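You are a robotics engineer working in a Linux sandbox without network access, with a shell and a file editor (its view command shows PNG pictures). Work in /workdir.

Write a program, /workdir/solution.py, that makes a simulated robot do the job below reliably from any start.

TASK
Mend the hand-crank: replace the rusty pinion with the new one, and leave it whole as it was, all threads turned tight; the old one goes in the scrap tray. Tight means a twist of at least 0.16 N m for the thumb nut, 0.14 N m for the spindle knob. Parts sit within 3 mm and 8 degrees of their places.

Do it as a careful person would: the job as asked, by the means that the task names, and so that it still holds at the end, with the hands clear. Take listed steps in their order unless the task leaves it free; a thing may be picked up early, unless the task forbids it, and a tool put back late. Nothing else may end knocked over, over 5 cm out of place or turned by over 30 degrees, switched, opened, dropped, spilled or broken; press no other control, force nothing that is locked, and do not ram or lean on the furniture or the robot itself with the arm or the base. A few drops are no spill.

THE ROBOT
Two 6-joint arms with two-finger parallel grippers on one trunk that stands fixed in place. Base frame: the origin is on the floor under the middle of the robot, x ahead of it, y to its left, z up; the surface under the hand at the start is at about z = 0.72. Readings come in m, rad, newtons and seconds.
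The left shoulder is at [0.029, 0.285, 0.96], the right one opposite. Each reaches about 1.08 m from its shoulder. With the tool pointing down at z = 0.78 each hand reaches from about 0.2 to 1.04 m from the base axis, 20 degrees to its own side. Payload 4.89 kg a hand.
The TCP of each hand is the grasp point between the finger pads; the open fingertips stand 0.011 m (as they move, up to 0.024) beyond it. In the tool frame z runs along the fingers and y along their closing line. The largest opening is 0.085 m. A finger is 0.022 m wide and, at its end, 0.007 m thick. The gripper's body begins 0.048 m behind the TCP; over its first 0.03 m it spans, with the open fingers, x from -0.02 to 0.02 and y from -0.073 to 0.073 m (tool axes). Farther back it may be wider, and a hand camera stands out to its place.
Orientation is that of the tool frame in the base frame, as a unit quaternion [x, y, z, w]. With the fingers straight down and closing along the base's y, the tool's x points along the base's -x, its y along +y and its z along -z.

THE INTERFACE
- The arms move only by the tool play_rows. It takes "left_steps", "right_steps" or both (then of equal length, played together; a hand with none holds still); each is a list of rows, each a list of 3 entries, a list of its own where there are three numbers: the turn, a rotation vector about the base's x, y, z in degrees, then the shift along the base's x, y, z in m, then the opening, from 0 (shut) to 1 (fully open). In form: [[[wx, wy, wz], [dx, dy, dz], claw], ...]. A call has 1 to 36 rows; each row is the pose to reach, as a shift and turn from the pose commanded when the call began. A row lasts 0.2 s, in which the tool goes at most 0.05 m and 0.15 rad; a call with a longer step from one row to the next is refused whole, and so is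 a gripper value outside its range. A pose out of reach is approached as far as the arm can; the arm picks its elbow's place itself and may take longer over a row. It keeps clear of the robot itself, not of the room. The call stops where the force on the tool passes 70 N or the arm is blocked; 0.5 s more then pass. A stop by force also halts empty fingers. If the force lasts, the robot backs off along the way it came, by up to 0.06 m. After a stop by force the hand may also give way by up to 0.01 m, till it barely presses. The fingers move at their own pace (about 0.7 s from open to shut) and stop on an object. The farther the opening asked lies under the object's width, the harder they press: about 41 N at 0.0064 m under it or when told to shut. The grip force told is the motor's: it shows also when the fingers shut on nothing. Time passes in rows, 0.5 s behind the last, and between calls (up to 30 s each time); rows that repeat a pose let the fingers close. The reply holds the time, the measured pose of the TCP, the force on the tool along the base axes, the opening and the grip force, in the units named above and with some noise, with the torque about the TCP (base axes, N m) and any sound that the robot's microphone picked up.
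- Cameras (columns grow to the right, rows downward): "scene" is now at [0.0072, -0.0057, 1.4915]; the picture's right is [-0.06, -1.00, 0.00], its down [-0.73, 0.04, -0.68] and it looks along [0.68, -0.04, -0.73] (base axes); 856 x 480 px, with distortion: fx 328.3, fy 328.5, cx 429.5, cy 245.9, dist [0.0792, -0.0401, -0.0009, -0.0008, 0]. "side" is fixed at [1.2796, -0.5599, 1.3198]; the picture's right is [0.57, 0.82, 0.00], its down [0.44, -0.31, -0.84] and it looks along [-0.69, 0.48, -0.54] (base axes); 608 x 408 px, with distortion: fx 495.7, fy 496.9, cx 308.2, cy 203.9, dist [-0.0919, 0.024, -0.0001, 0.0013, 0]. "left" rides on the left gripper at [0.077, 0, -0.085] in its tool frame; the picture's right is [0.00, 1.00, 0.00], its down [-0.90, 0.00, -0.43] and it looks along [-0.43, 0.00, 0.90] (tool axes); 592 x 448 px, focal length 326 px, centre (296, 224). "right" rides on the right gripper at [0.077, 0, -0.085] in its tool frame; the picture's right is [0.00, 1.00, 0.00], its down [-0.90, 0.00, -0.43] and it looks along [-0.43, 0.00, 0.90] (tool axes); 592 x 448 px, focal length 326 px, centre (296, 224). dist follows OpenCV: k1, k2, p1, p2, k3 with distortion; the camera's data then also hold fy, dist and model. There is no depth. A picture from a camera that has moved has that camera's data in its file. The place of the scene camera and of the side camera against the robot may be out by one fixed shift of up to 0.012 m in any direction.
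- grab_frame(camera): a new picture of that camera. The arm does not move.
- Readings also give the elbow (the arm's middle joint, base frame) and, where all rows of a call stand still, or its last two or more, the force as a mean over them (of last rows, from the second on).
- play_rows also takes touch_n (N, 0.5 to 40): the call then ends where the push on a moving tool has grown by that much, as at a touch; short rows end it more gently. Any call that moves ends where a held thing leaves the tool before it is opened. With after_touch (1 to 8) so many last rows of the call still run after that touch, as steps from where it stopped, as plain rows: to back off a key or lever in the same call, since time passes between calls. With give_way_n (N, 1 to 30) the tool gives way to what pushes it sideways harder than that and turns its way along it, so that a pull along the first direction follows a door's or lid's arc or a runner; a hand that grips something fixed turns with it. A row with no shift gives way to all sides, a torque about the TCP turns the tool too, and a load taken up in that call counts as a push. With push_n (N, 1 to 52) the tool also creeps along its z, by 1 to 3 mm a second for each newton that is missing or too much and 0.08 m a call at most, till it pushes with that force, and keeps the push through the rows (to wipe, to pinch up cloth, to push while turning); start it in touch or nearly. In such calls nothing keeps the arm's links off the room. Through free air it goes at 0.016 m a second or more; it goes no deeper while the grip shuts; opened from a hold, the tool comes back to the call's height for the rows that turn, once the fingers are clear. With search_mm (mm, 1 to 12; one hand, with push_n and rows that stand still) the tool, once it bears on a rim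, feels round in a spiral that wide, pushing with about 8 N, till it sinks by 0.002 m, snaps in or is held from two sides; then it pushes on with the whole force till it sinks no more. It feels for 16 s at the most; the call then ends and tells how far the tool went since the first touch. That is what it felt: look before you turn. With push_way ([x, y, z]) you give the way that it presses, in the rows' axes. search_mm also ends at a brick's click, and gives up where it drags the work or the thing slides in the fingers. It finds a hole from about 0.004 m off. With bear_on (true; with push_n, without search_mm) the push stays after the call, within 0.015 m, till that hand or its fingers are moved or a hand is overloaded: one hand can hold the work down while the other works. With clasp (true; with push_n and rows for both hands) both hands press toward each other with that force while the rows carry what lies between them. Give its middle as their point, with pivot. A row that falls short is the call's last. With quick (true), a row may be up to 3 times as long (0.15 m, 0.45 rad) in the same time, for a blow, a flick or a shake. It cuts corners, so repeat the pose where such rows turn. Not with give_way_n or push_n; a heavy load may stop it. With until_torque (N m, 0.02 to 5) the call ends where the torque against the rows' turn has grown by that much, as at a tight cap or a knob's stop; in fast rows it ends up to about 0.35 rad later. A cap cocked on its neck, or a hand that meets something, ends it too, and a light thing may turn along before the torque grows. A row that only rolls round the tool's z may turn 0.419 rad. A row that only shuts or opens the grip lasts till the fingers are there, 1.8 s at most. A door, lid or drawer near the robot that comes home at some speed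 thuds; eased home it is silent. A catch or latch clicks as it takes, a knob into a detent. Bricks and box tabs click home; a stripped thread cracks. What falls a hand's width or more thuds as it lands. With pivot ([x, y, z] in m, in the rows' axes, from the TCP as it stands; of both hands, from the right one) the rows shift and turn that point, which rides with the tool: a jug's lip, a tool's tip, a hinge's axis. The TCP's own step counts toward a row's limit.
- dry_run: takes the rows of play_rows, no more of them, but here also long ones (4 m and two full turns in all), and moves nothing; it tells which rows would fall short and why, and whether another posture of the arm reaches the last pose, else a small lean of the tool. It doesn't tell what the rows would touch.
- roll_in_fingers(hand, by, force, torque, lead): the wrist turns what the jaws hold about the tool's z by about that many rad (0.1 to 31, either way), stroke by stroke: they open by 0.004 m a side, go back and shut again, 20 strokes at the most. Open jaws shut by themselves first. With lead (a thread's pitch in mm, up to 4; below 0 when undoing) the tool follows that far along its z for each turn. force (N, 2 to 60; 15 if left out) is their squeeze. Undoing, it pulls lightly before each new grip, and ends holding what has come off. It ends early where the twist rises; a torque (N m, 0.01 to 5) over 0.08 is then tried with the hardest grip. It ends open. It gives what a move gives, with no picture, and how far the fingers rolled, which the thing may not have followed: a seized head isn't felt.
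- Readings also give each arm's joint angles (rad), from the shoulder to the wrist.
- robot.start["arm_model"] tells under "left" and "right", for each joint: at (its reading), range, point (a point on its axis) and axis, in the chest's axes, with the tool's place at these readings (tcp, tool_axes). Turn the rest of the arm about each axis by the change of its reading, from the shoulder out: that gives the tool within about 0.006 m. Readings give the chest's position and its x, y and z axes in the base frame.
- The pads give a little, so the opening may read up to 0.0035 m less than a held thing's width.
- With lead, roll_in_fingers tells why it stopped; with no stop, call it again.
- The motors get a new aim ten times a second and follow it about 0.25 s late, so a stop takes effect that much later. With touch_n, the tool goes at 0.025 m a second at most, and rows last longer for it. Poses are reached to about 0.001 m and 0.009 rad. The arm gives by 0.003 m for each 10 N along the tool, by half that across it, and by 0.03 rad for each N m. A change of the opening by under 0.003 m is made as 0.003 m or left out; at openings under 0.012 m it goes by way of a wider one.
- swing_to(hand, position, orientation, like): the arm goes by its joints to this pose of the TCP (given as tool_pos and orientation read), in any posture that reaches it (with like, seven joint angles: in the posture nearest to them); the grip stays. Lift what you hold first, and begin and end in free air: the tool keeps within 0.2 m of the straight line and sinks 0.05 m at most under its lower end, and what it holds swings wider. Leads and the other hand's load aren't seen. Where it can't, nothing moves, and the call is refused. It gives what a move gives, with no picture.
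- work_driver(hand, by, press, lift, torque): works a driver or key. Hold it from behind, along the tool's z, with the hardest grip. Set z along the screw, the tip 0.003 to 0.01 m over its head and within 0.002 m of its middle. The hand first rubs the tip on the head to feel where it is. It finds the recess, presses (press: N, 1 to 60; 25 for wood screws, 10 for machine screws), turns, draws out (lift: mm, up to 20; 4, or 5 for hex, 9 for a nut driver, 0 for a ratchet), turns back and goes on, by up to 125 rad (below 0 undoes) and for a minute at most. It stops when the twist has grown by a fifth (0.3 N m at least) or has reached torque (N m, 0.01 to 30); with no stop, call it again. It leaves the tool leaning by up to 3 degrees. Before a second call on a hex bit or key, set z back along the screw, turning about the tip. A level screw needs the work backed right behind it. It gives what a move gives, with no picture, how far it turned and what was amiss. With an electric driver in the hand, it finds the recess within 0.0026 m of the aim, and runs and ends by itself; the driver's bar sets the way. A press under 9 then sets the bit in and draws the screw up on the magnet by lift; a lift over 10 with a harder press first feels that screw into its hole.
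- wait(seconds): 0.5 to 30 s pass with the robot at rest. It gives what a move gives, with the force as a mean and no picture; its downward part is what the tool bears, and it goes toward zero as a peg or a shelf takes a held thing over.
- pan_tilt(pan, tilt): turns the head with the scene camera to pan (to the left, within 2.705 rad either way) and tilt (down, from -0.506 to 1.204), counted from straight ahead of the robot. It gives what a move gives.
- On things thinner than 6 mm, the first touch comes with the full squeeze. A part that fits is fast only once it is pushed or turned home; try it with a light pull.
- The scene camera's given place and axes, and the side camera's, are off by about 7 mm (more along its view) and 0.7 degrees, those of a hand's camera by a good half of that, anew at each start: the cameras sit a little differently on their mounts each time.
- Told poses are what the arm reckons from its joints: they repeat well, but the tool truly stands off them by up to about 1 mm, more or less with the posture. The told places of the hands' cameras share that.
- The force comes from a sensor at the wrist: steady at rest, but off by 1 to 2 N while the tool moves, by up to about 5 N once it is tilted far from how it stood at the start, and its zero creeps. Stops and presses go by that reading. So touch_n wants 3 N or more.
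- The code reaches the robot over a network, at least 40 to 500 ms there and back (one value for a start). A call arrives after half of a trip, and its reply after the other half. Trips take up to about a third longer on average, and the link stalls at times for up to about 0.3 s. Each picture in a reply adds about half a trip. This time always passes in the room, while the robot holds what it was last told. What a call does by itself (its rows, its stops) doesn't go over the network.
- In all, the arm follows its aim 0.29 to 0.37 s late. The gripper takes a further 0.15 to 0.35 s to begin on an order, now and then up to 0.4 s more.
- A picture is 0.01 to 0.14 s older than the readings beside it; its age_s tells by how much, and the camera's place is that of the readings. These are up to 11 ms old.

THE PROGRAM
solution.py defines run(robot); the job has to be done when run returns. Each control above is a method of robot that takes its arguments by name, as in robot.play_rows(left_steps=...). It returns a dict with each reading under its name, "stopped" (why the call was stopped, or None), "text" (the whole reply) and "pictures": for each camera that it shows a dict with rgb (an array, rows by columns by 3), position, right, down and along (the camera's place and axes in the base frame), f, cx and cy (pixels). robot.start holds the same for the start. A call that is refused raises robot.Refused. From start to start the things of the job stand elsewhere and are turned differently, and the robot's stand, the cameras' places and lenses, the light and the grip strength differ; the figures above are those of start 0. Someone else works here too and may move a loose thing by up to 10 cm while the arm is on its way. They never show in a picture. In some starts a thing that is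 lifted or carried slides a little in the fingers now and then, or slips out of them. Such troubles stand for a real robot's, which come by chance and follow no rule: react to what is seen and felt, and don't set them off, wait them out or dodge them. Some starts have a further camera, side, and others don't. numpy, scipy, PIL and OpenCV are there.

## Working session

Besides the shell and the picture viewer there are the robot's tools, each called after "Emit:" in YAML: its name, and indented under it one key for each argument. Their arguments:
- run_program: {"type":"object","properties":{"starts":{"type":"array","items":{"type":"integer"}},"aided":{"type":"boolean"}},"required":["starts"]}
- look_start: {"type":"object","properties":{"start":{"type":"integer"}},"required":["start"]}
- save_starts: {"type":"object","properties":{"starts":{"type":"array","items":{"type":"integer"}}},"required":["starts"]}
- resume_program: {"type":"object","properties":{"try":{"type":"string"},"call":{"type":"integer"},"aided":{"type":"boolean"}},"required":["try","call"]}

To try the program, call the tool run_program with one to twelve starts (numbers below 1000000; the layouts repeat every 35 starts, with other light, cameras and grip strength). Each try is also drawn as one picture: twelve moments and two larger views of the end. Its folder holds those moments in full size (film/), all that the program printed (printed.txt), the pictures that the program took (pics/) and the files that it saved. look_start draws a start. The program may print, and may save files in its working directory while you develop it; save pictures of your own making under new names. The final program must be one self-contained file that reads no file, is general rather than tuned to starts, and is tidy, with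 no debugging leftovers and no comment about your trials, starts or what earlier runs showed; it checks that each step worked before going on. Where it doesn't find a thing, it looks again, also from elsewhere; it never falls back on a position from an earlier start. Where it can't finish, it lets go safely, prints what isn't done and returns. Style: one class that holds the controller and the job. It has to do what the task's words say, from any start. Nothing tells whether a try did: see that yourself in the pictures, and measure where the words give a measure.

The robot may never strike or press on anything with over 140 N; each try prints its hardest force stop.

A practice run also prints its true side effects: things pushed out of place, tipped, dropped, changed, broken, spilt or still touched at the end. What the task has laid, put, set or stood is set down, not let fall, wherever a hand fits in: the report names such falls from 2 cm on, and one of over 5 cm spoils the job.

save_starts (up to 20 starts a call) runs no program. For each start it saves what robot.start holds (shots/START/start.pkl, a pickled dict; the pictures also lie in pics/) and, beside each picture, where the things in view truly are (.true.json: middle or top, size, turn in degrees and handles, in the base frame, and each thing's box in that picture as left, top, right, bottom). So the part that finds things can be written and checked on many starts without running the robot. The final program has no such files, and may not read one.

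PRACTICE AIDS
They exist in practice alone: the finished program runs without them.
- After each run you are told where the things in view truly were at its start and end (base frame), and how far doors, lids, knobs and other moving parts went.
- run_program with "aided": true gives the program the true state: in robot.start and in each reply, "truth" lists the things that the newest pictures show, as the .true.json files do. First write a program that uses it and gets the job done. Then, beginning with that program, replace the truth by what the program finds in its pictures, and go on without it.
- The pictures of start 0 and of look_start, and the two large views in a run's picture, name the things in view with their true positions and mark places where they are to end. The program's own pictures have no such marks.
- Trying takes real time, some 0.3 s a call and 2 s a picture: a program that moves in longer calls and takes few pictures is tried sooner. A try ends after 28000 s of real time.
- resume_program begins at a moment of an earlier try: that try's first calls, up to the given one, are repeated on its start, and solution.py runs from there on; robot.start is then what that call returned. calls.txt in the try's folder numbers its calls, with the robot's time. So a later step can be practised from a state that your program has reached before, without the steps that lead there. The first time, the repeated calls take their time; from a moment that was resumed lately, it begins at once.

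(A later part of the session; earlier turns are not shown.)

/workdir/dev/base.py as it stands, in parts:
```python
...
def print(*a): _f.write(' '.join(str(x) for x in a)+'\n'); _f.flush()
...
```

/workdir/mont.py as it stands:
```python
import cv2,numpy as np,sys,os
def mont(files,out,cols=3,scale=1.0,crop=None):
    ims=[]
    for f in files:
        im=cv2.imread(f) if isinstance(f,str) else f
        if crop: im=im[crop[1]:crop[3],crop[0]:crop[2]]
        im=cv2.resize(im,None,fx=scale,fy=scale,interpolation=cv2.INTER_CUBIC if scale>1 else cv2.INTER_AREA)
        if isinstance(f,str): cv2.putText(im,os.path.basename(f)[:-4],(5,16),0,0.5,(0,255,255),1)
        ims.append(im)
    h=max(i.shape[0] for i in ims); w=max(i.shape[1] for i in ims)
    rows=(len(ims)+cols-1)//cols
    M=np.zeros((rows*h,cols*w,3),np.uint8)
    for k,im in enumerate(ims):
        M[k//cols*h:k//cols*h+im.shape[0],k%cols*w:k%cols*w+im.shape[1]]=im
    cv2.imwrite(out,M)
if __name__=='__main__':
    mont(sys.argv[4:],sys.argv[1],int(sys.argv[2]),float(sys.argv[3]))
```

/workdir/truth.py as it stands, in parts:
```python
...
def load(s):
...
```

View /workdir/m0.png

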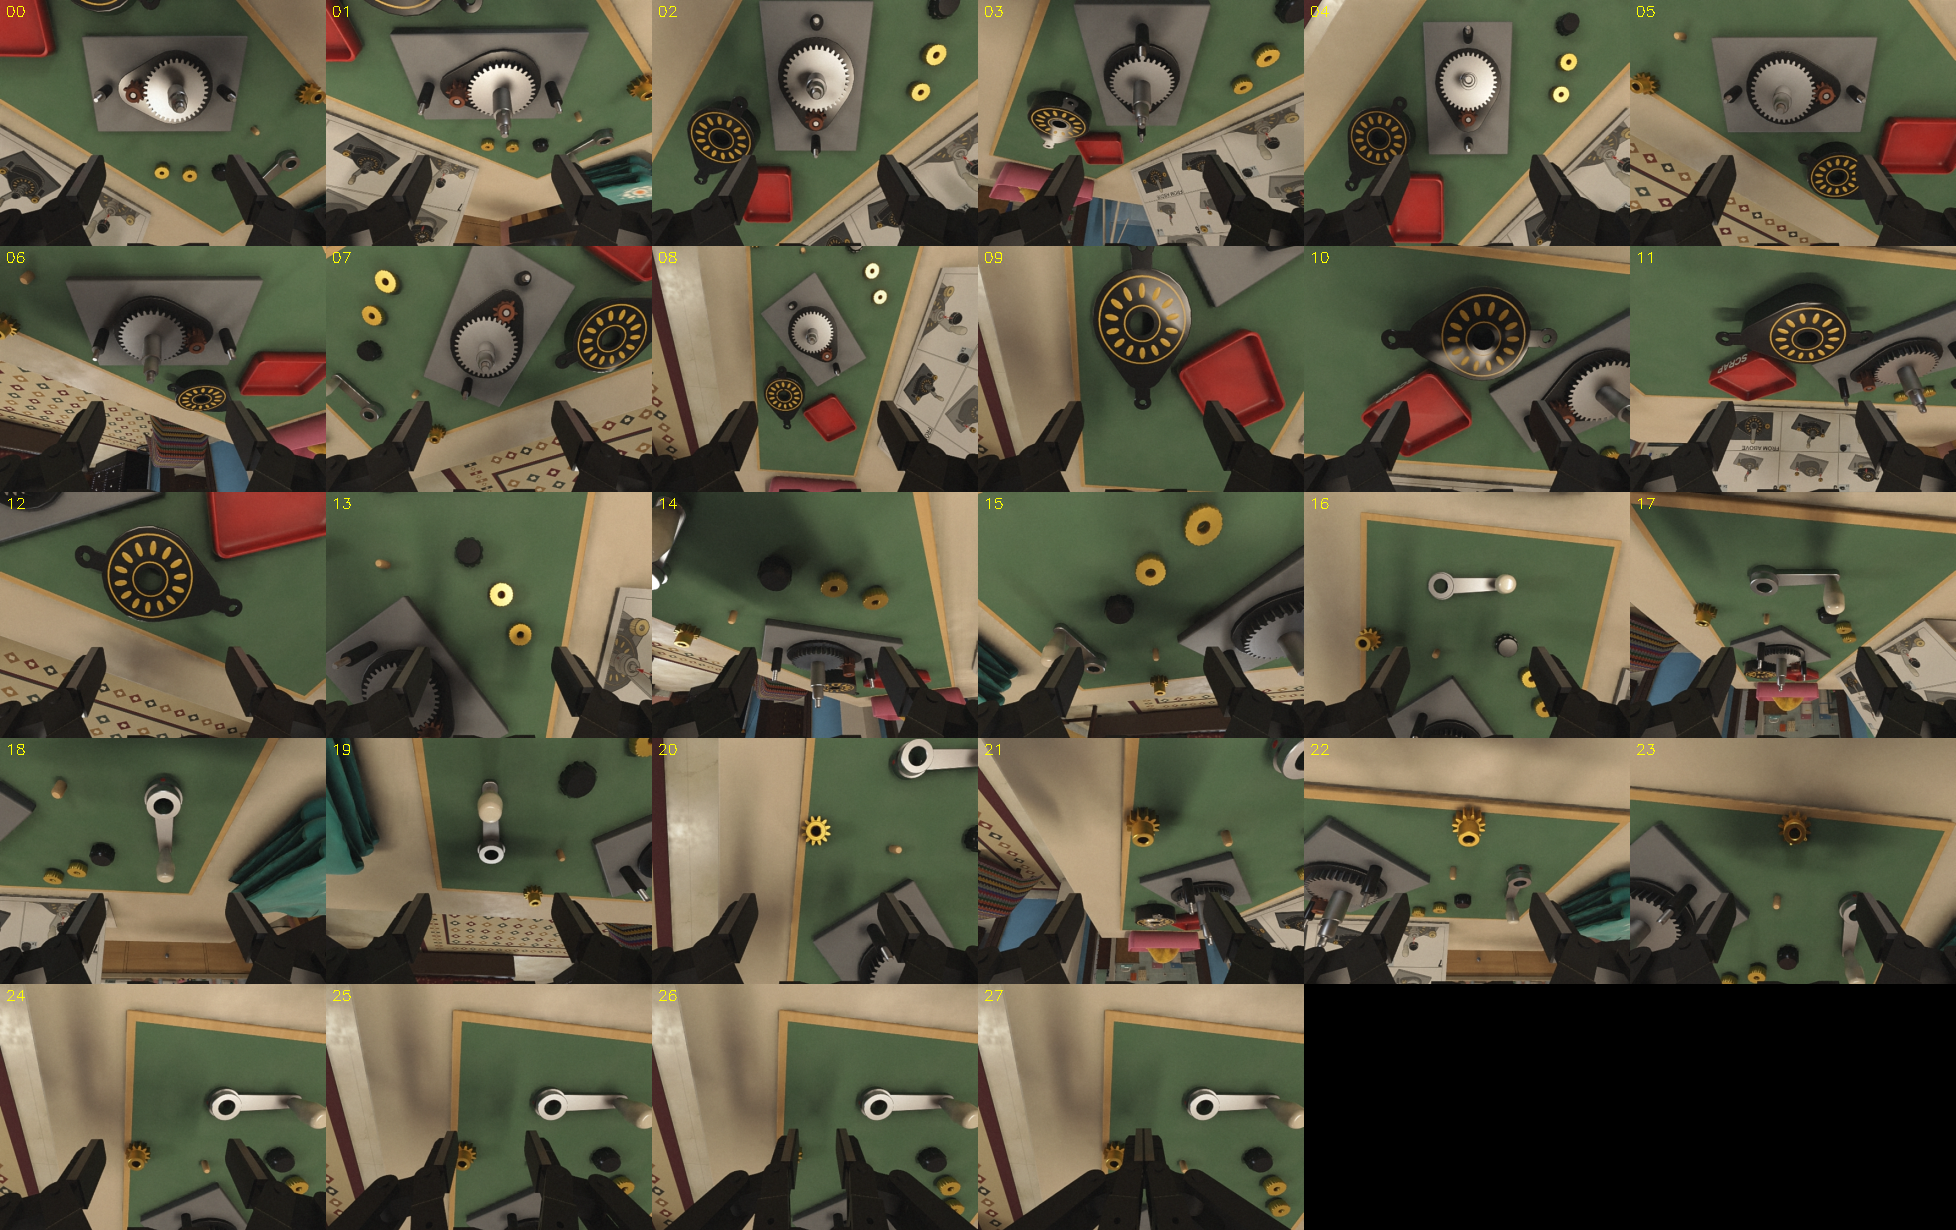

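```bash
cd /workdir; ls; ls data/model | head -5; ls runs; cat dev/base.py; cat dev/vis.py; cat truth.py; cat last.sh
```

```text
data
dev
dump.py
last.sh
m0.png
m1.png
m2.png
m3.png
mont.py
pics
runs
shots
solution.py
start0
truth.py
00.json
00.png
01.json
01.png
02.json
003_start0
004_start0
005_start0
006_start0
007_start0
008_start0
009_start0
010_start0
011_start0
012_start0
013_start0
014_start0
import numpy as np, cv2, json
from scipy.spatial.transform import Rotation as Rot
_f=open('log.txt','w')
def print(*a): _f.write(' '.join(str(x) for x in a)+'\n'); _f.flush()
R0=np.diag([-1.,1,-1])
CAM=np.array([0.077,0,-0.085])
def rz(a): return Rot.from_euler('z',a,degrees=True).as_matrix()
def down(yaw,pitch=0): return rz(yaw)@Rot.from_euler('y',-pitch,degrees=True).as_matrix()@R0
class Dev:
    def __init__(s,robot,h='right'):
        s.robot=robot; s.r=robot.start; s.h=h; s.claw={k:min(1,s.r[k+'_finger_gap']/0.085) for k in('left','right')} if 'left_finger_gap' in s.r else {'left':1,'right':1}
        s.truth=robot.start.get('truth')
        if 'left_tool_pos' not in s.r: s.r=robot.wait(seconds=0.5)
        s.claw={k:0 if s.r[k+'_grasp_force']>5 else min(1,s.r[k+'_finger_gap']/0.085) for k in('left','right')}
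    def pose(s): return np.array(s.r[s.h+'_tool_pos']),Rot.from_quat(s.r[s.h+'_orientation']).as_matrix()
    def log(s,tag):
        r=s.r;h=s.h;p,R=s.pose()
        yaw=np.degrees(np.arctan2(-R[1,0],-R[0,0]))
        extra=[l for l in r['text'].split('\n') if not l.startswith(('left_','right_','clock','chest','head','left joints','right joints'))]
        print('%-10s t%.0f p%s yaw%.1f F%s T%s gap%.4f g%.0f'%(tag,r['clock'],np.round(p,4),yaw,r[h+'_contact_force'],r[h+'_torque'],r[h+'_finger_gap'],r[h+'_grasp_force']),' / '.join(e[:110] for e in extra))
    def rows(s,rows,tag='rows',**k):
        s.r=s.robot.play_rows(**{s.h+'_steps':rows},**k); s.claw[s.h]=rows[-1][2]; s.log(tag); return s.r
    def move(s,p=None,R=None,gap=None,step=0.045,hold=1,tag='move',**k):
        p0,Ra=s.pose()
        if R is None: R=Ra
        if p is None: p=p0
        claw=s.claw[s.h] if gap is None else gap/0.085
        rv=Rot.from_matrix(R@Ra.T).as_rotvec(); d=np.array(p)-p0
        n=int(max(np.linalg.norm(d)/step,np.linalg.norm(rv)/0.14))+1
        rows=[[list(np.degrees(rv)*i/n),list(d*i/n),claw] for i in range(1,n+1)]
        rows+=[rows[-1]]*hold
        return s.rows(rows,tag,**k)
    def rel(s,d,turn=0,n=None,step=0.01,hold=0,tag='rel',**k):
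        d=np.array(d,float); n=n or int(max(np.linalg.norm(d)/step,abs(turn)/8))+1
        rows=[[[0,0,turn*i/n],list(d*i/n),s.claw[s.h]] for i in range(1,n+1)]
        return s.rows(rows+[rows[-1]]*hold,tag,**k)
    def grip(s,gap): return s.rows([[[0,0,0],[0,0,0],gap/0.085]],'grip')
    def shot(s,c=None):
        r=s.robot.grab_frame(camera=c or s.h); s.truth=r.get('truth'); return r
    def show(s,*names):
        for t in s.truth or []:
            if any(n in t['name'] for n in names): print('    ',t['name'],t.get('centre'),'yaw',t.get('yaw'),'tilt',t.get('tilt'),t.get('foot_top_z'),t.get('size') if 'pinion' in t['name'] else '')
    def look(s,campos,yaw,pitch=0):
        R=down(yaw,pitch); s.move(np.array(campos)-R@CAM,R); return s.shot()
    def roll(s,**k):
        s.r=s.robot.roll_in_fingers(hand=s.h,**k); s.log('roll'); s.claw[s.h]=0 if s.r[s.h+'_grasp_force']>5 else s.r[s.h+'_finger_gap']/0.085; return s.r
    def call(s,name,**k):
        s.r=getattr(s.robot,name)(**k); s.log(name); return s.r
C=np.array([0.710,-0.1015,0]); YAW=34.0
def P(x,y,z): return C+rz(YAW)@np.array([x,y,z])
import numpy as np, cv2, json
def load(f):
    c=json.load(open(f[:-4]+'.json')); c={k:(np.array(v) if isinstance(v,list) else v) for k,v in c.items()}
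    c['rgb']=cv2.imread(f)[:,:,::-1].copy(); return c
def proj(c,P):
    d=np.asarray(P)-c['position']; z=d@c['along']
    return np.stack([c['cx']+c['f']*(d@c['right'])/z,c['cy']+c['f']*(d@c['down'])/z],-1)
def ortho(c,cx,cy,z,yaw,w,h,res):
    a=np.radians(yaw); u=np.array([np.cos(a),np.sin(a),0]); v=np.array([-np.sin(a),np.cos(a),0])
    X,Y=np.meshgrid((np.arange(int(w/res))-int(w/res)/2)*res,-(np.arange(int(h/res))-int(h/res)/2)*res)
    P=np.array([cx,cy,z])+X[...,None]*u+Y[...,None]*v
    q=proj(c,P).astype(np.float32)
    return cv2.remap(c['rgb'],q[...,0],q[...,1],cv2.INTER_CUBIC)
def grid(im,res,step=0.01):
    im=im.copy(); h,w=im.shape[:2]; o=im.copy()
    for k in range(-30,31):
        x=int(round(w/2+k*step/res)); y=int(round(h/2+k*step/res)); col=(0,255,255) if k%5 else (255,0,255)
        cv2.line(o,(x,0),(x,h),col,1); cv2.line(o,(0,y),(w,y),col,1)
    return cv2.addWeighted(im,0.8,o,0.2,0)
import json,glob,pickle,numpy as np
def load(s):
    T={}
    for f in sorted(glob.glob(f'/workdir/shots/{s}/pics/*.true.json')):
        for t in json.load(open(f))['things']:
            n=t['name']
            if 'top' in t: n+=' top'
            if n in T and 'size' in T[n]: continue
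            T[n]=t
    return T
#!/bin/bash
# usage: last.sh nimages cols scale
R=$(ls -d runs/*/ | sort | tail -1); echo $R
cut -c1-260 $R/log.txt; tail -5 $R/printed.txt
python3 mont.py m0.png ${2:-3} ${3:-1.0} $(ls $R/pics/*.png | tail -n ${1:-6})
```

```bash
cd /workdir; cat dev/e11.py; ls shots/0 shots/0/pics; cat shots/0/pics/*scene*.true.json | head -150; python3 -c "
import cv2, scipy, numpy, sys; print(cv2.__version__, scipy.__version__, numpy.__version__, sys.version)"; nproc; free -m
```

```text
def run(robot):
    d=Dev(robot,'right')
    meta=[]
    def view(tag,t,yaw,pitch,dist):
        R=down(yaw,pitch); a=np.radians(15+pitch)
        ray=rz(yaw)@np.array([np.sin(a),0,-np.cos(a)])
        p=np.array(t)-dist*ray-R@CAM
        p0,_=d.pose()
        d.move([p0[0],p0[1],max(p0[2],0.89)],hold=0)
        d.move([p[0],p[1],max(p[2],0.89)],R,hold=0); d.move(p,R,hold=3); d.shot()
        meta.append(dict(tag=tag,truth=d.truth,pos=d.r['right_tool_pos'],quat=d.r['right_orientation'],gap=d.r['right_finger_gap']))
        json.dump(meta,open('meta.json','w'))
    for yaw,pitch,dist in((124,0,0.21),(124,25,0.2),(34,0,0.21),(34,30,0.22),(34,-15,0.24),(-56,0,0.21),(-56,25,0.2),(-120,0,0.21),(0,0,0.33)):
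        view('plate',P(0,0,0.75),yaw,pitch,dist)
    for yaw,pitch,dist in((0,0,0.16),(90,0,0.16),(90,30,0.18),(-70,0,0.16)):
        view('cover',[0.844,-0.17,0.755],yaw,pitch,dist)
    for yaw,pitch,dist in((0,-15,0.17),(-40,30,0.15),(-110,20,0.14)):
        view('small',[0.59,-0.02,0.735],yaw,pitch,dist)
    for yaw,pitch,dist in((0,-15,0.19),(0,35,0.17),(90,30,0.16),(-90,20,0.17)):
        view('arm',[0.489,-0.084,0.74],yaw,pitch,dist)
    for yaw,pitch,dist in((0,-15,0.16),(0,35,0.14),(90,30,0.14),(90,0,0.14)):
        view('pinion',[0.551,-0.199,0.74],yaw,pitch,dist)
    d.move([0.50,-0.17,0.80],down(0))
    for g in (0.085,0.05,0.028,0.0):
        d.grip(g); d.shot(); meta.append(dict(tag='fingers',truth=d.truth,pos=d.r['right_tool_pos'],quat=d.r['right_orientation'],gap=d.r['right_finger_gap']))
    json.dump(meta,open('meta.json','w'))
    for g in (0.0,0.017,0.028,0.042,0.06,0.078,0.085):
        d.move([0.47,-0.165,0.757],down(90),gap=g,hold=3); d.rel([0,0,-0.025],step=0.001,touch_n=4,tag='tip')
shots/0:
pics
start.pkl

shots/0/pics:
000_left.json
000_left.png
000_left.true.json
000_right.json
000_right.png
000_right.true.json
000_scene.json
000_scene.png
000_scene.true.json
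000_side.json
000_side.png
000_side.true.json
{"time_s": 0.0, "things": [{"name": "crank back plate", "centre": [0.71, -0.102, 0.769], "size": [0.186, 0.12, 0.084], "yaw": 34.0, "tilt": 0, "foot_top_z": [0.727, 0.811], "box": [413, 224, 480, 277]}, {"name": "large gear", "centre": [0.699, -0.109, 0.772], "size": [0.075, 0.075, 0.058], "yaw": 34.0, "tilt": 0, "foot_top_z": [0.743, 0.801]}, {"name": "new pinion", "centre": [0.551, -0.199, 0.738], "size": [0.027, 0.027, 0.023], "yaw": 106.0, "tilt": 0, "foot_top_z": [0.727, 0.75], "box": [481, 282, 491, 293]}, {"name": "gear cover", "centre": [0.71, -0.102, 0.758], "size": [0.162, 0.088, 0.029], "yaw": 34.0, "tilt": 0, "foot_top_z": [0.743, 0.772], "box": [429, 228, 464, 259]}, {"name": "crank arm", "centre": [0.682, -0.084, 0.807], "size": [0.031, 0.09, 0.044], "yaw": 34.0, "tilt": 1, "foot_top_z": [0.784, 0.83], "box": [429, 235, 454, 251]}, {"name": "thumb nut", "centre": [0.651, -0.141, 0.778], "size": [0.024, 0.024, 0.012], "yaw": 34.0, "tilt": 0, "foot_top_z": [0.772, 0.784], "box": [458, 248, 466, 255]}, {"name": "thumb nut", "centre": [0.769, -0.062, 0.778], "size": [0.024, 0.024, 0.012], "yaw": 34.0, "tilt": 0, "foot_top_z": [0.772, 0.784], "box": [428, 222, 436, 229]}, {"name": "spindle knob", "centre": [0.699, -0.109, 0.809], "size": [0.028, 0.028, 0.015], "yaw": 34.0, "tilt": 0, "foot_top_z": [0.802, 0.817], "box": [445, 229, 454, 239]}, {"name": "scrap tray", "top": [0.906, -0.069, 0.731], "size": [0.1, 0.075], "yaw": 33.0}, {"name": "crank leaflet", "centre": [0.814, 0.183, 0.853], "size": [0.42, 0.193, 0.265], "yaw": -7.0, "tilt": 0, "foot_top_z": [0.72, 0.985], "box": [295, 146, 394, 285]}, {"name": "green felt board", "centre": [0.773, -0.094, 0.73], "size": [0.7, 0.29, 0.021], "yaw": -6.0, "tilt": 0, "foot_top_z":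 [0.72, 0.741], "box": [383, 174, 497, 335]}, {"name": "scrap tray", "centre": [0.906, -0.069, 0.738], "size": [0.11, 0.085, 0.022], "yaw": 33.0, "tilt": 0, "foot_top_z": [0.727, 0.749], "box": [413, 195, 449, 222]}, {"name": "teal pile", "centre": [0.31, -0.023, 0.77], "size": [0.163, 0.178, 0.02], "yaw": -6.0, "tilt": 0, "foot_top_z": [0.76, 0.78], "box": [388, 337, 470, 410]}]}4.12.0 1.16.1 2.3.5 3.13.15 (main, Aug  5 2026, 12:25:43) [GCC 15.3.0]
2
               total        used        free      shared  buff/cache   available
Mem:            3984         293        3640          13         268        3691
Swap:              0           0           0
```

```bash
cd /workdir; python3 mont.py m0.png 2 1.0 start0/pics/000_scene.png start0/pics/000_side.png start0/pics/000_right.png start0/pics/000_left.png; python3 mont.py m1.png 3 1.0 data/model/0[0-8].png; for d in runs/*/; do echo $d $(ls $d/pics 2>/dev/null | grep -c png); done
```

```text
runs/003_start0/ 0
runs/004_start0/ 0
runs/005_start0/ 0
runs/006_start0/ 0
runs/007_start0/ 0
runs/008_start0/ 0
runs/009_start0/ 0
runs/010_start0/ 0
runs/011_start0/ 0
runs/012_start0/ 0
runs/013_start0/ 0
runs/014_start0/ 28
```

View /workdir/m0.png

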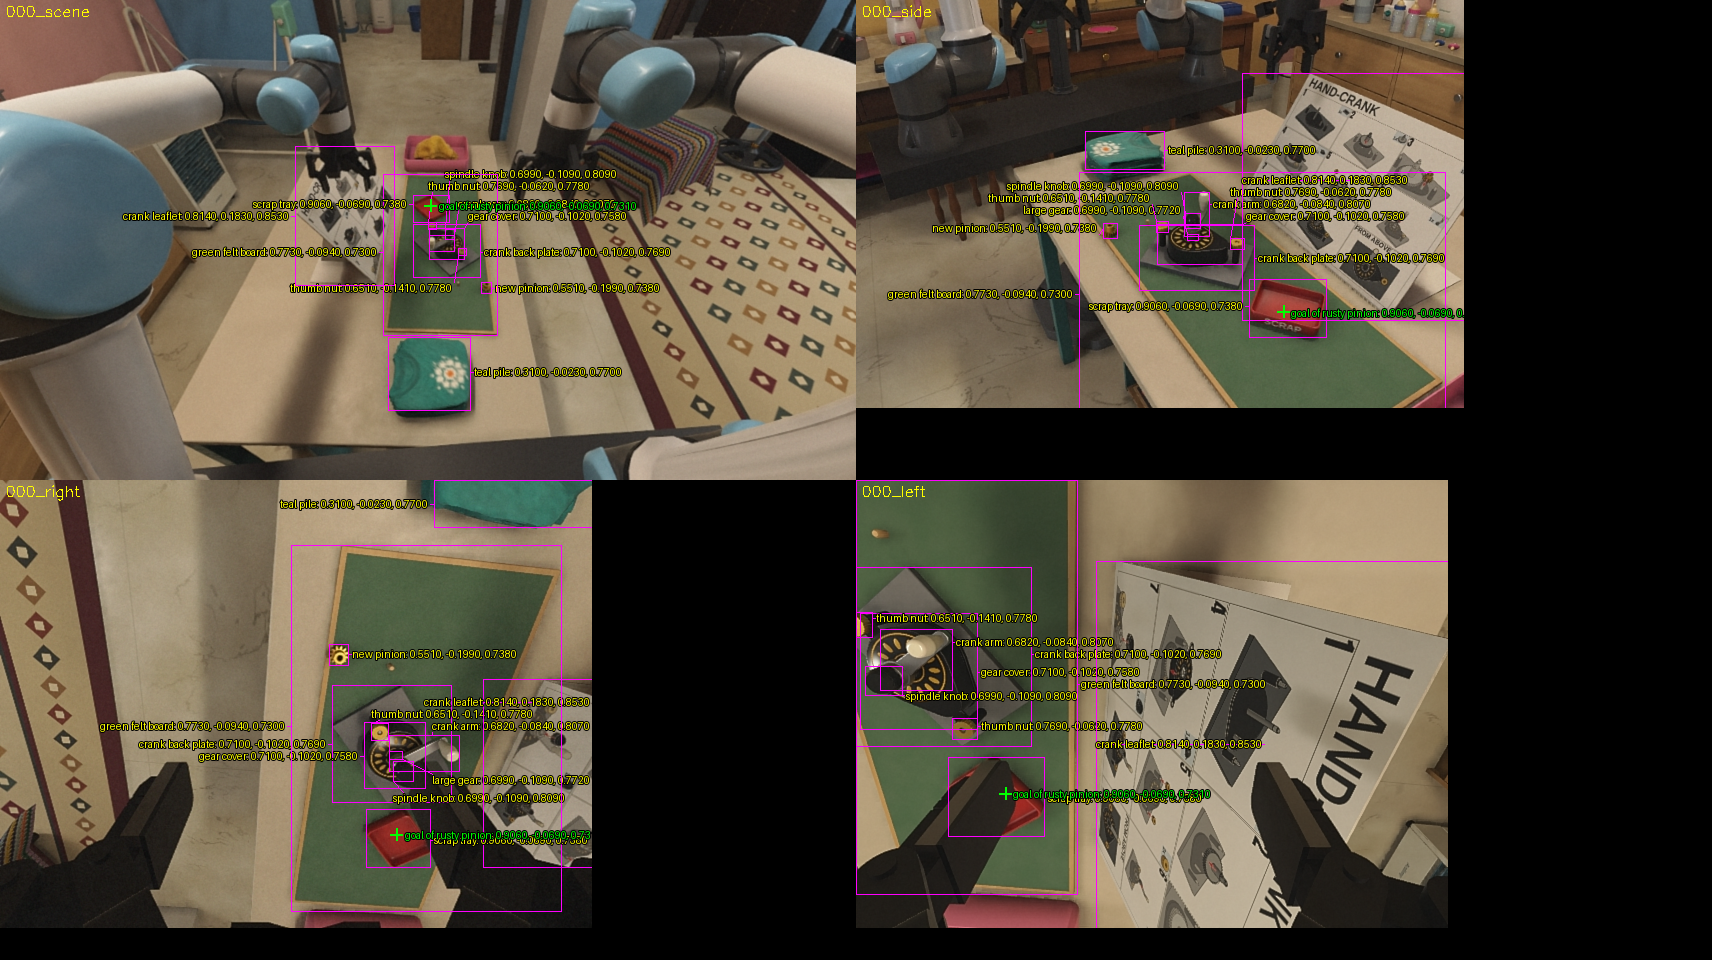

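View /workdir/m1.png

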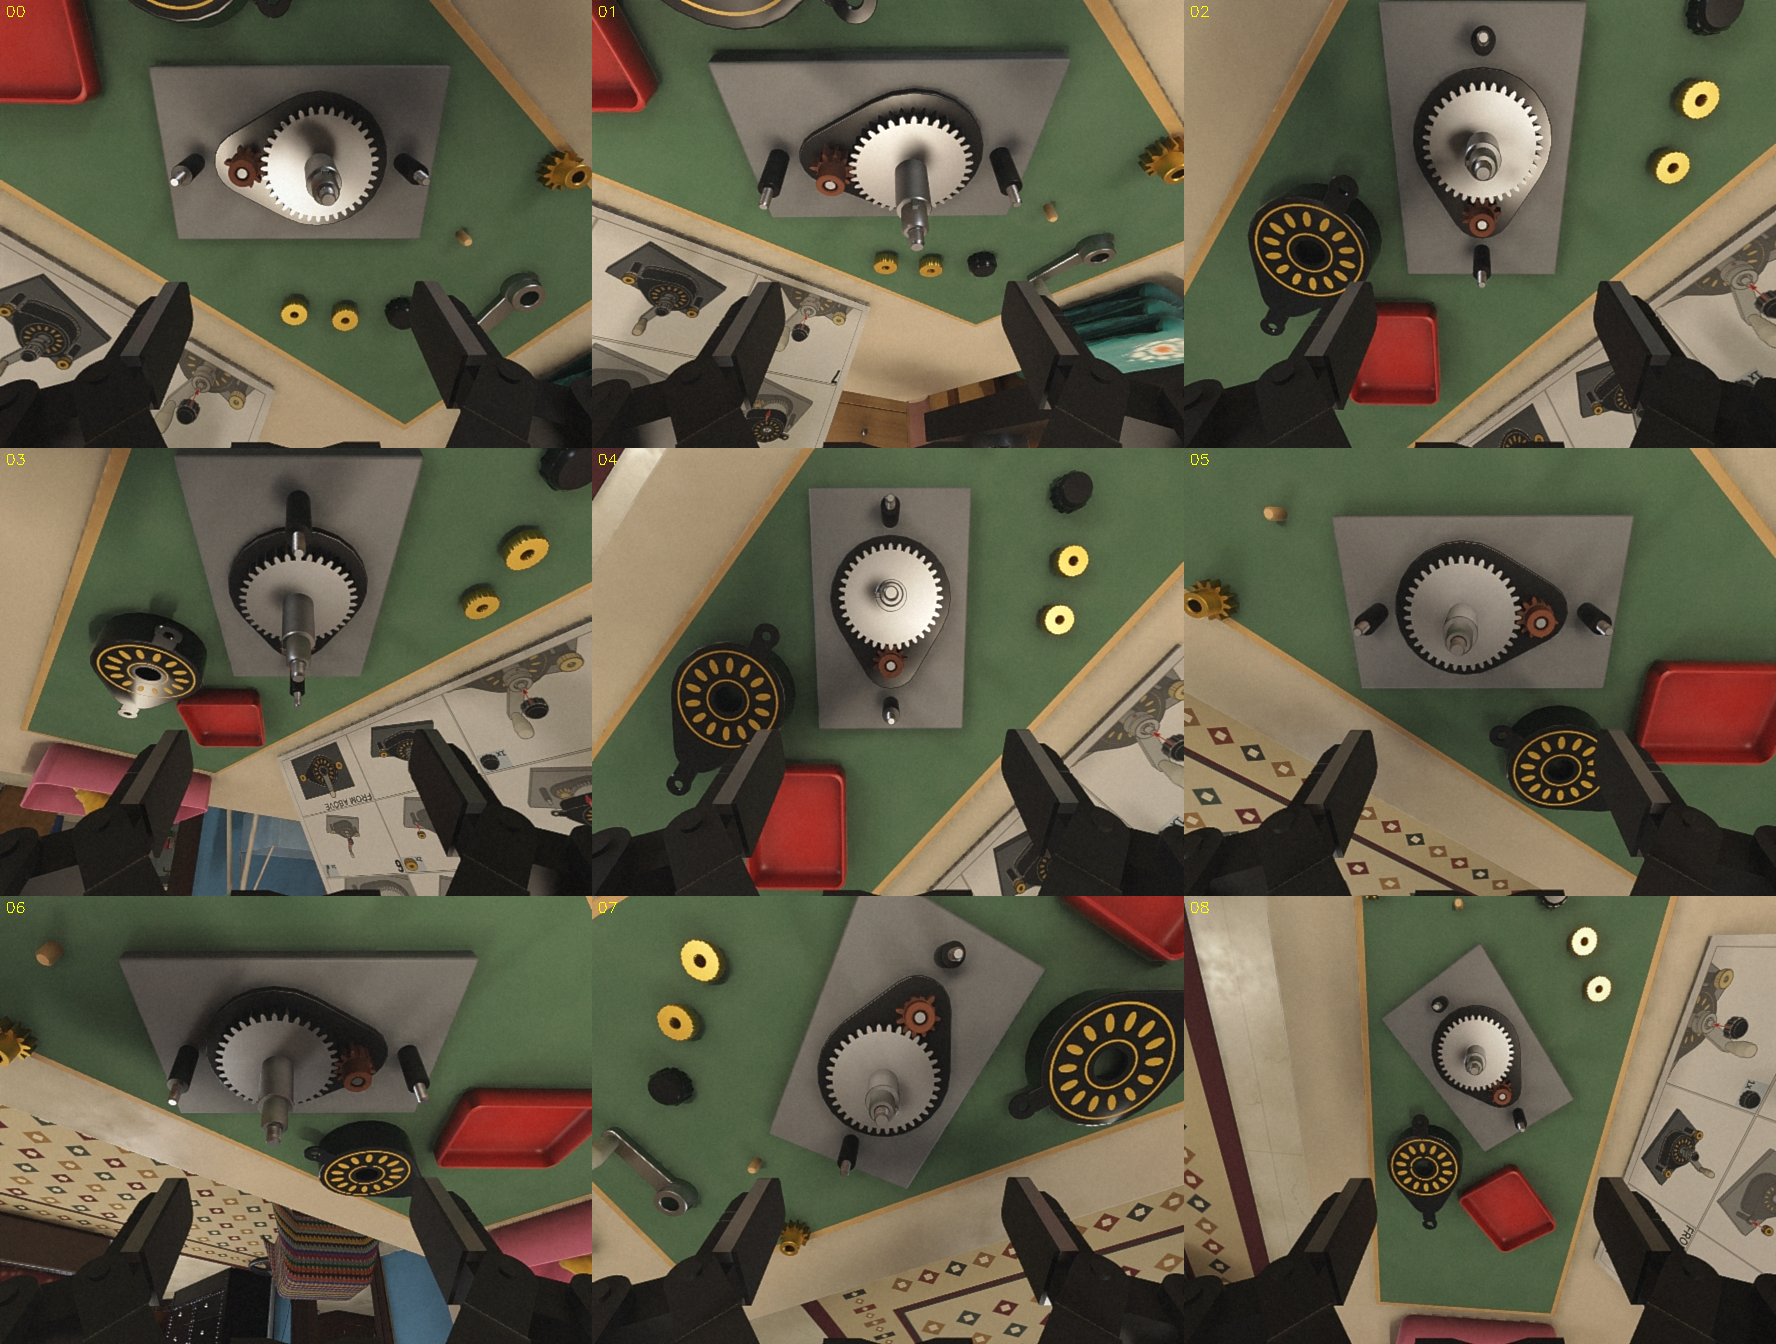

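```bash
cd /workdir; python3 mont.py m1.png 4 0.8 data/model/09.png data/model/1[0-9].png data/model/2[0-7].png; cat data/model/00.json | head -c 1500; echo; python3 - <<'E'
import truth
for s in range(35):
    T=truth.load(s)
    def g(n,k='centre'):
        t=T.get(n); 
        if not t: return None
        return (t.get(k) or t.get('top'))[:2], t.get('yaw')
    print(s,'board',g('green felt board'),'plate',g('crank back plate'),'pin',g('new pinion'),'tray',g('scrap tray'),'leaf',g('crank leaflet'))
E
```

```text
{"position": [0.7414, -0.1446, 0.9524], "right": [-0.8294, -0.5587, 0.0057], "down": [-0.5029, 0.751, 0.4278], "along": [-0.2433, 0.352, -0.9039], "f": 325.9, "cx": 296.0, "cy": 224.0, "age_s": 0.025, "meta": {"tag": "plate", "truth": [{"name": "crank back plate", "centre": [0.71, -0.102, 0.769], "size": [0.186, 0.12, 0.084], "yaw": 34.0, "tilt": 0, "foot_top_z": [0.727, 0.811]}, {"name": "large gear", "centre": [0.699, -0.109, 0.772], "size": [0.075, 0.075, 0.058], "yaw": 34.0, "tilt": 0, "foot_top_z": [0.743, 0.801]}, {"name": "new pinion", "centre": [0.551, -0.199, 0.738], "size": [0.027, 0.027, 0.023], "yaw": 106.0, "tilt": 0, "foot_top_z": [0.727, 0.75]}, {"name": "gear cover", "centre": [0.844, -0.17, 0.741], "size": [0.162, 0.088, 0.029], "yaw": 0.0, "tilt": 0, "foot_top_z": [0.727, 0.756]}, {"name": "crank arm", "centre": [0.489, -0.084, 0.749], "size": [0.031, 0.09, 0.044], "yaw": 2.0, "tilt": 0, "foot_top_z": [0.727, 0.771]}, {"name": "thumb nut", "centre": [0.599, -0.009, 0.733], "size": [0.024, 0.024, 0.012], "yaw": 1.0, "tilt": 0, "foot_top_z": [0.727, 0.739]}, {"name": "thumb nut", "centre": [0.64, 0.01, 0.733], "size": [0.024, 0.024, 0.012], "yaw": -1.0, "tilt": 0, "foot_top_z": [0.727, 0.739]}, {"name": "spindle knob", "centre": [0.56, -0.04,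 0.734], "size": [0.028, 0.028, 0.015], "yaw": -1.0, "tilt": 0, "foot_top_z": [0.727, 0.742]}, {"name": "rusty pinion", "centre": [0.739, -0.083, 0.754], "size": [0.026, 0.027, 0.023], "yaw": 49.0, "tilt": 0, "foot_top_z":
0 board ([0.773, -0.094], -6.0) plate ([0.71, -0.102], 34.0) pin ([0.551, -0.199], 106.0) tray ([0.906, -0.069], 33.0) leaf ([0.814, 0.183], -7.0)
1 board ([0.719, -0.117], -2.0) plate ([0.675, -0.135], 0.0) pin ([0.509, -0.201], -172.0) tray None leaf ([0.705, 0.17], 3.0)
2 board ([0.859, -0.021], -4.0) plate ([0.824, 0.029], 0.0) pin ([0.669, -0.071], 157.0) tray None leaf ([0.943, 0.266], -3.0)
3 board ([0.753, -0.033], 4.0) plate ([0.688, -0.01], 18.0) pin ([0.551, -0.076], -41.0) tray None leaf ([0.682, 0.253], 10.0)
4 board None plate ([0.826, -0.031], -99.0) pin ([0.769, 0.217], -30.0) tray ([0.805, -0.205], -96.0) leaf None
5 board ([0.805, 0.087], 6.0) plate ([0.831, 0.118], -4.0) pin ([0.611, 0.046], -173.0) tray None leaf ([0.713, 0.376], 6.0)
6 board ([0.8, -0.028], 2.0) plate ([0.822, -0.056], -20.0) pin ([0.678, -0.157], -63.0) tray None leaf ([0.798, 0.248], 4.0)
7 board ([0.776, -0.136], -1.0) plate ([0.733, -0.099], 19.0) pin ([0.591, -0.238], -136.0) tray None leaf ([0.768, 0.151], -4.0)
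8 board ([0.785, -0.056], -2.0) plate ([0.761, -0.064], -1.0) pin ([0.656, -0.156], -179.0) tray None leaf ([0.899, 0.239], -6.0)
9 board ([0.787, -0.046], -2.0) plate ([0.805, -0.072], -26.0) pin ([0.639, -0.077], -140.0) tray None leaf ([0.858, 0.239], -6.0)
10 board None plate ([0.852, 0.181], -23.0) pin ([0.699, 0.068], 146.0) tray None leaf ([0.78, 0.423], 9.0)
11 board None plate ([0.763, 0.049], -41.0) pin ([0.639, 0.21], 135.0) tray ([0.726, -0.191], -89.0) leaf None
12 board None plate ([0.847, 0.067], 9.0) pin ([0.664, -0.096], -96.0) tray None leaf ([0.898, 0.326], 2.0)
13 board ([0.739, 0.02], -85.0) plate ([0.708, 0.056], -79.0) pin ([0.609, 0.214], 13.0) tray ([0.696, -0.184], -85.0) leaf None
14 board None plate ([0.738, -0.191], 30.0) pin ([0.594, -0.239], -6.0) tray None leaf ([0.795, 0.092], -2.0)
15 board None plate ([0.795, 0.157], 7.0) pin ([0.656, -0.006], -80.0) tray None leaf ([0.885, 0.372], 3.0)
16 board None plate ([0.817, 0.105], -76.0) pin ([0.7, 0.132], -165.0) tray ([0.748, -0.144], -85.0) leaf None
17 board ([0.795, -0.043], -1.0) plate ([0.752, -0.055], 40.0) pin ([0.598, -0.193], -73.0) tray None leaf ([0.793, 0.241], -6.0)
18 board None plate ([0.708, -0.063], 37.0) pin ([0.562, -0.115], -1.0) tray None leaf ([0.824, 0.216], 3.0)
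19 board None plate ([0.826, 0.07], -97.0) pin ([0.705, 0.117], 130.0) tray None leaf None
20 board ([0.776, -0.021], -1.0) plate ([0.784, -0.074], -6.0) pin ([0.584, -0.139], -14.0) tray None leaf ([0.773, 0.264], -3.0)
21 board ([0.779, -0.029], 5.0) plate ([0.741, 0.009], 18.0) pin ([0.579, -0.179], 2.0) tray None leaf ([0.699, 0.237], 8.0)
22 board None plate ([0.722, 0.054], -83.0) pin ([0.582, 0.185], -52.0) tray ([0.657, -0.17], -88.0) leaf None
23 board None plate ([0.819, 0.018], 5.0) pin ([0.673, -0.207], 121.0) tray None leaf ([0.894, 0.236], 1.0)
24 board ([0.833, -0.055], -2.0) plate ([0.826, -0.101], 7.0) pin ([0.624, -0.178], 47.0) tray None leaf ([0.809, 0.216], 1.0)
25 board ([0.794, -0.073], -3.0) plate ([0.767, -0.029], 2.0) pin ([0.638, -0.128], -132.0) tray None leaf ([0.803, 0.224], -5.0)
26 board ([0.721, -0.009], -86.0) plate ([0.647, 0.062], -85.0) pin ([0.639, 0.204], 76.0) tray ([0.674, -0.212], -86.0) leaf None
27 board ([0.791, 0.0], 7.0) plate ([0.806, 0.028], -10.0) pin ([0.635, -0.125], -104.0) tray None leaf ([0.744, 0.297], -4.0)
28 board ([0.773, -0.131], -6.0) plate ([0.787, -0.096], 17.0) pin ([0.59, -0.14], 79.0) tray None leaf ([0.821, 0.148], -7.0)
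29 board ([0.765, -0.133], -3.0) plate ([0.59, -0.084], -4.0) pin ([0.771, -0.159], -8.0) tray None leaf ([0.825, 0.15], -6.0)
30 board ([0.8, -0.047], -4.0) plate ([0.748, -0.093], -15.0) pin ([0.586, -0.158], 163.0) tray None leaf ([0.85, 0.232], -6.0)
31 board None plate ([0.789, -0.019], -18.0) pin ([0.657, -0.149], 175.0) tray None leaf ([0.733, 0.259], -2.0)
32 board None plate ([0.814, 0.096], -86.0) pin ([0.616, 0.136], -100.0) tray ([0.744, -0.142], -26.0) leaf None
33 board None plate ([0.679, -0.08], -27.0) pin ([0.547, -0.232], -21.0) tray None leaf ([0.692, 0.167], -8.0)
34 board ([0.739, -0.049], 3.0) plate ([0.73, -0.036], 41.0) pin ([0.563, -0.16], 145.0) tray None leaf ([0.653, 0.243], 0.0)
```

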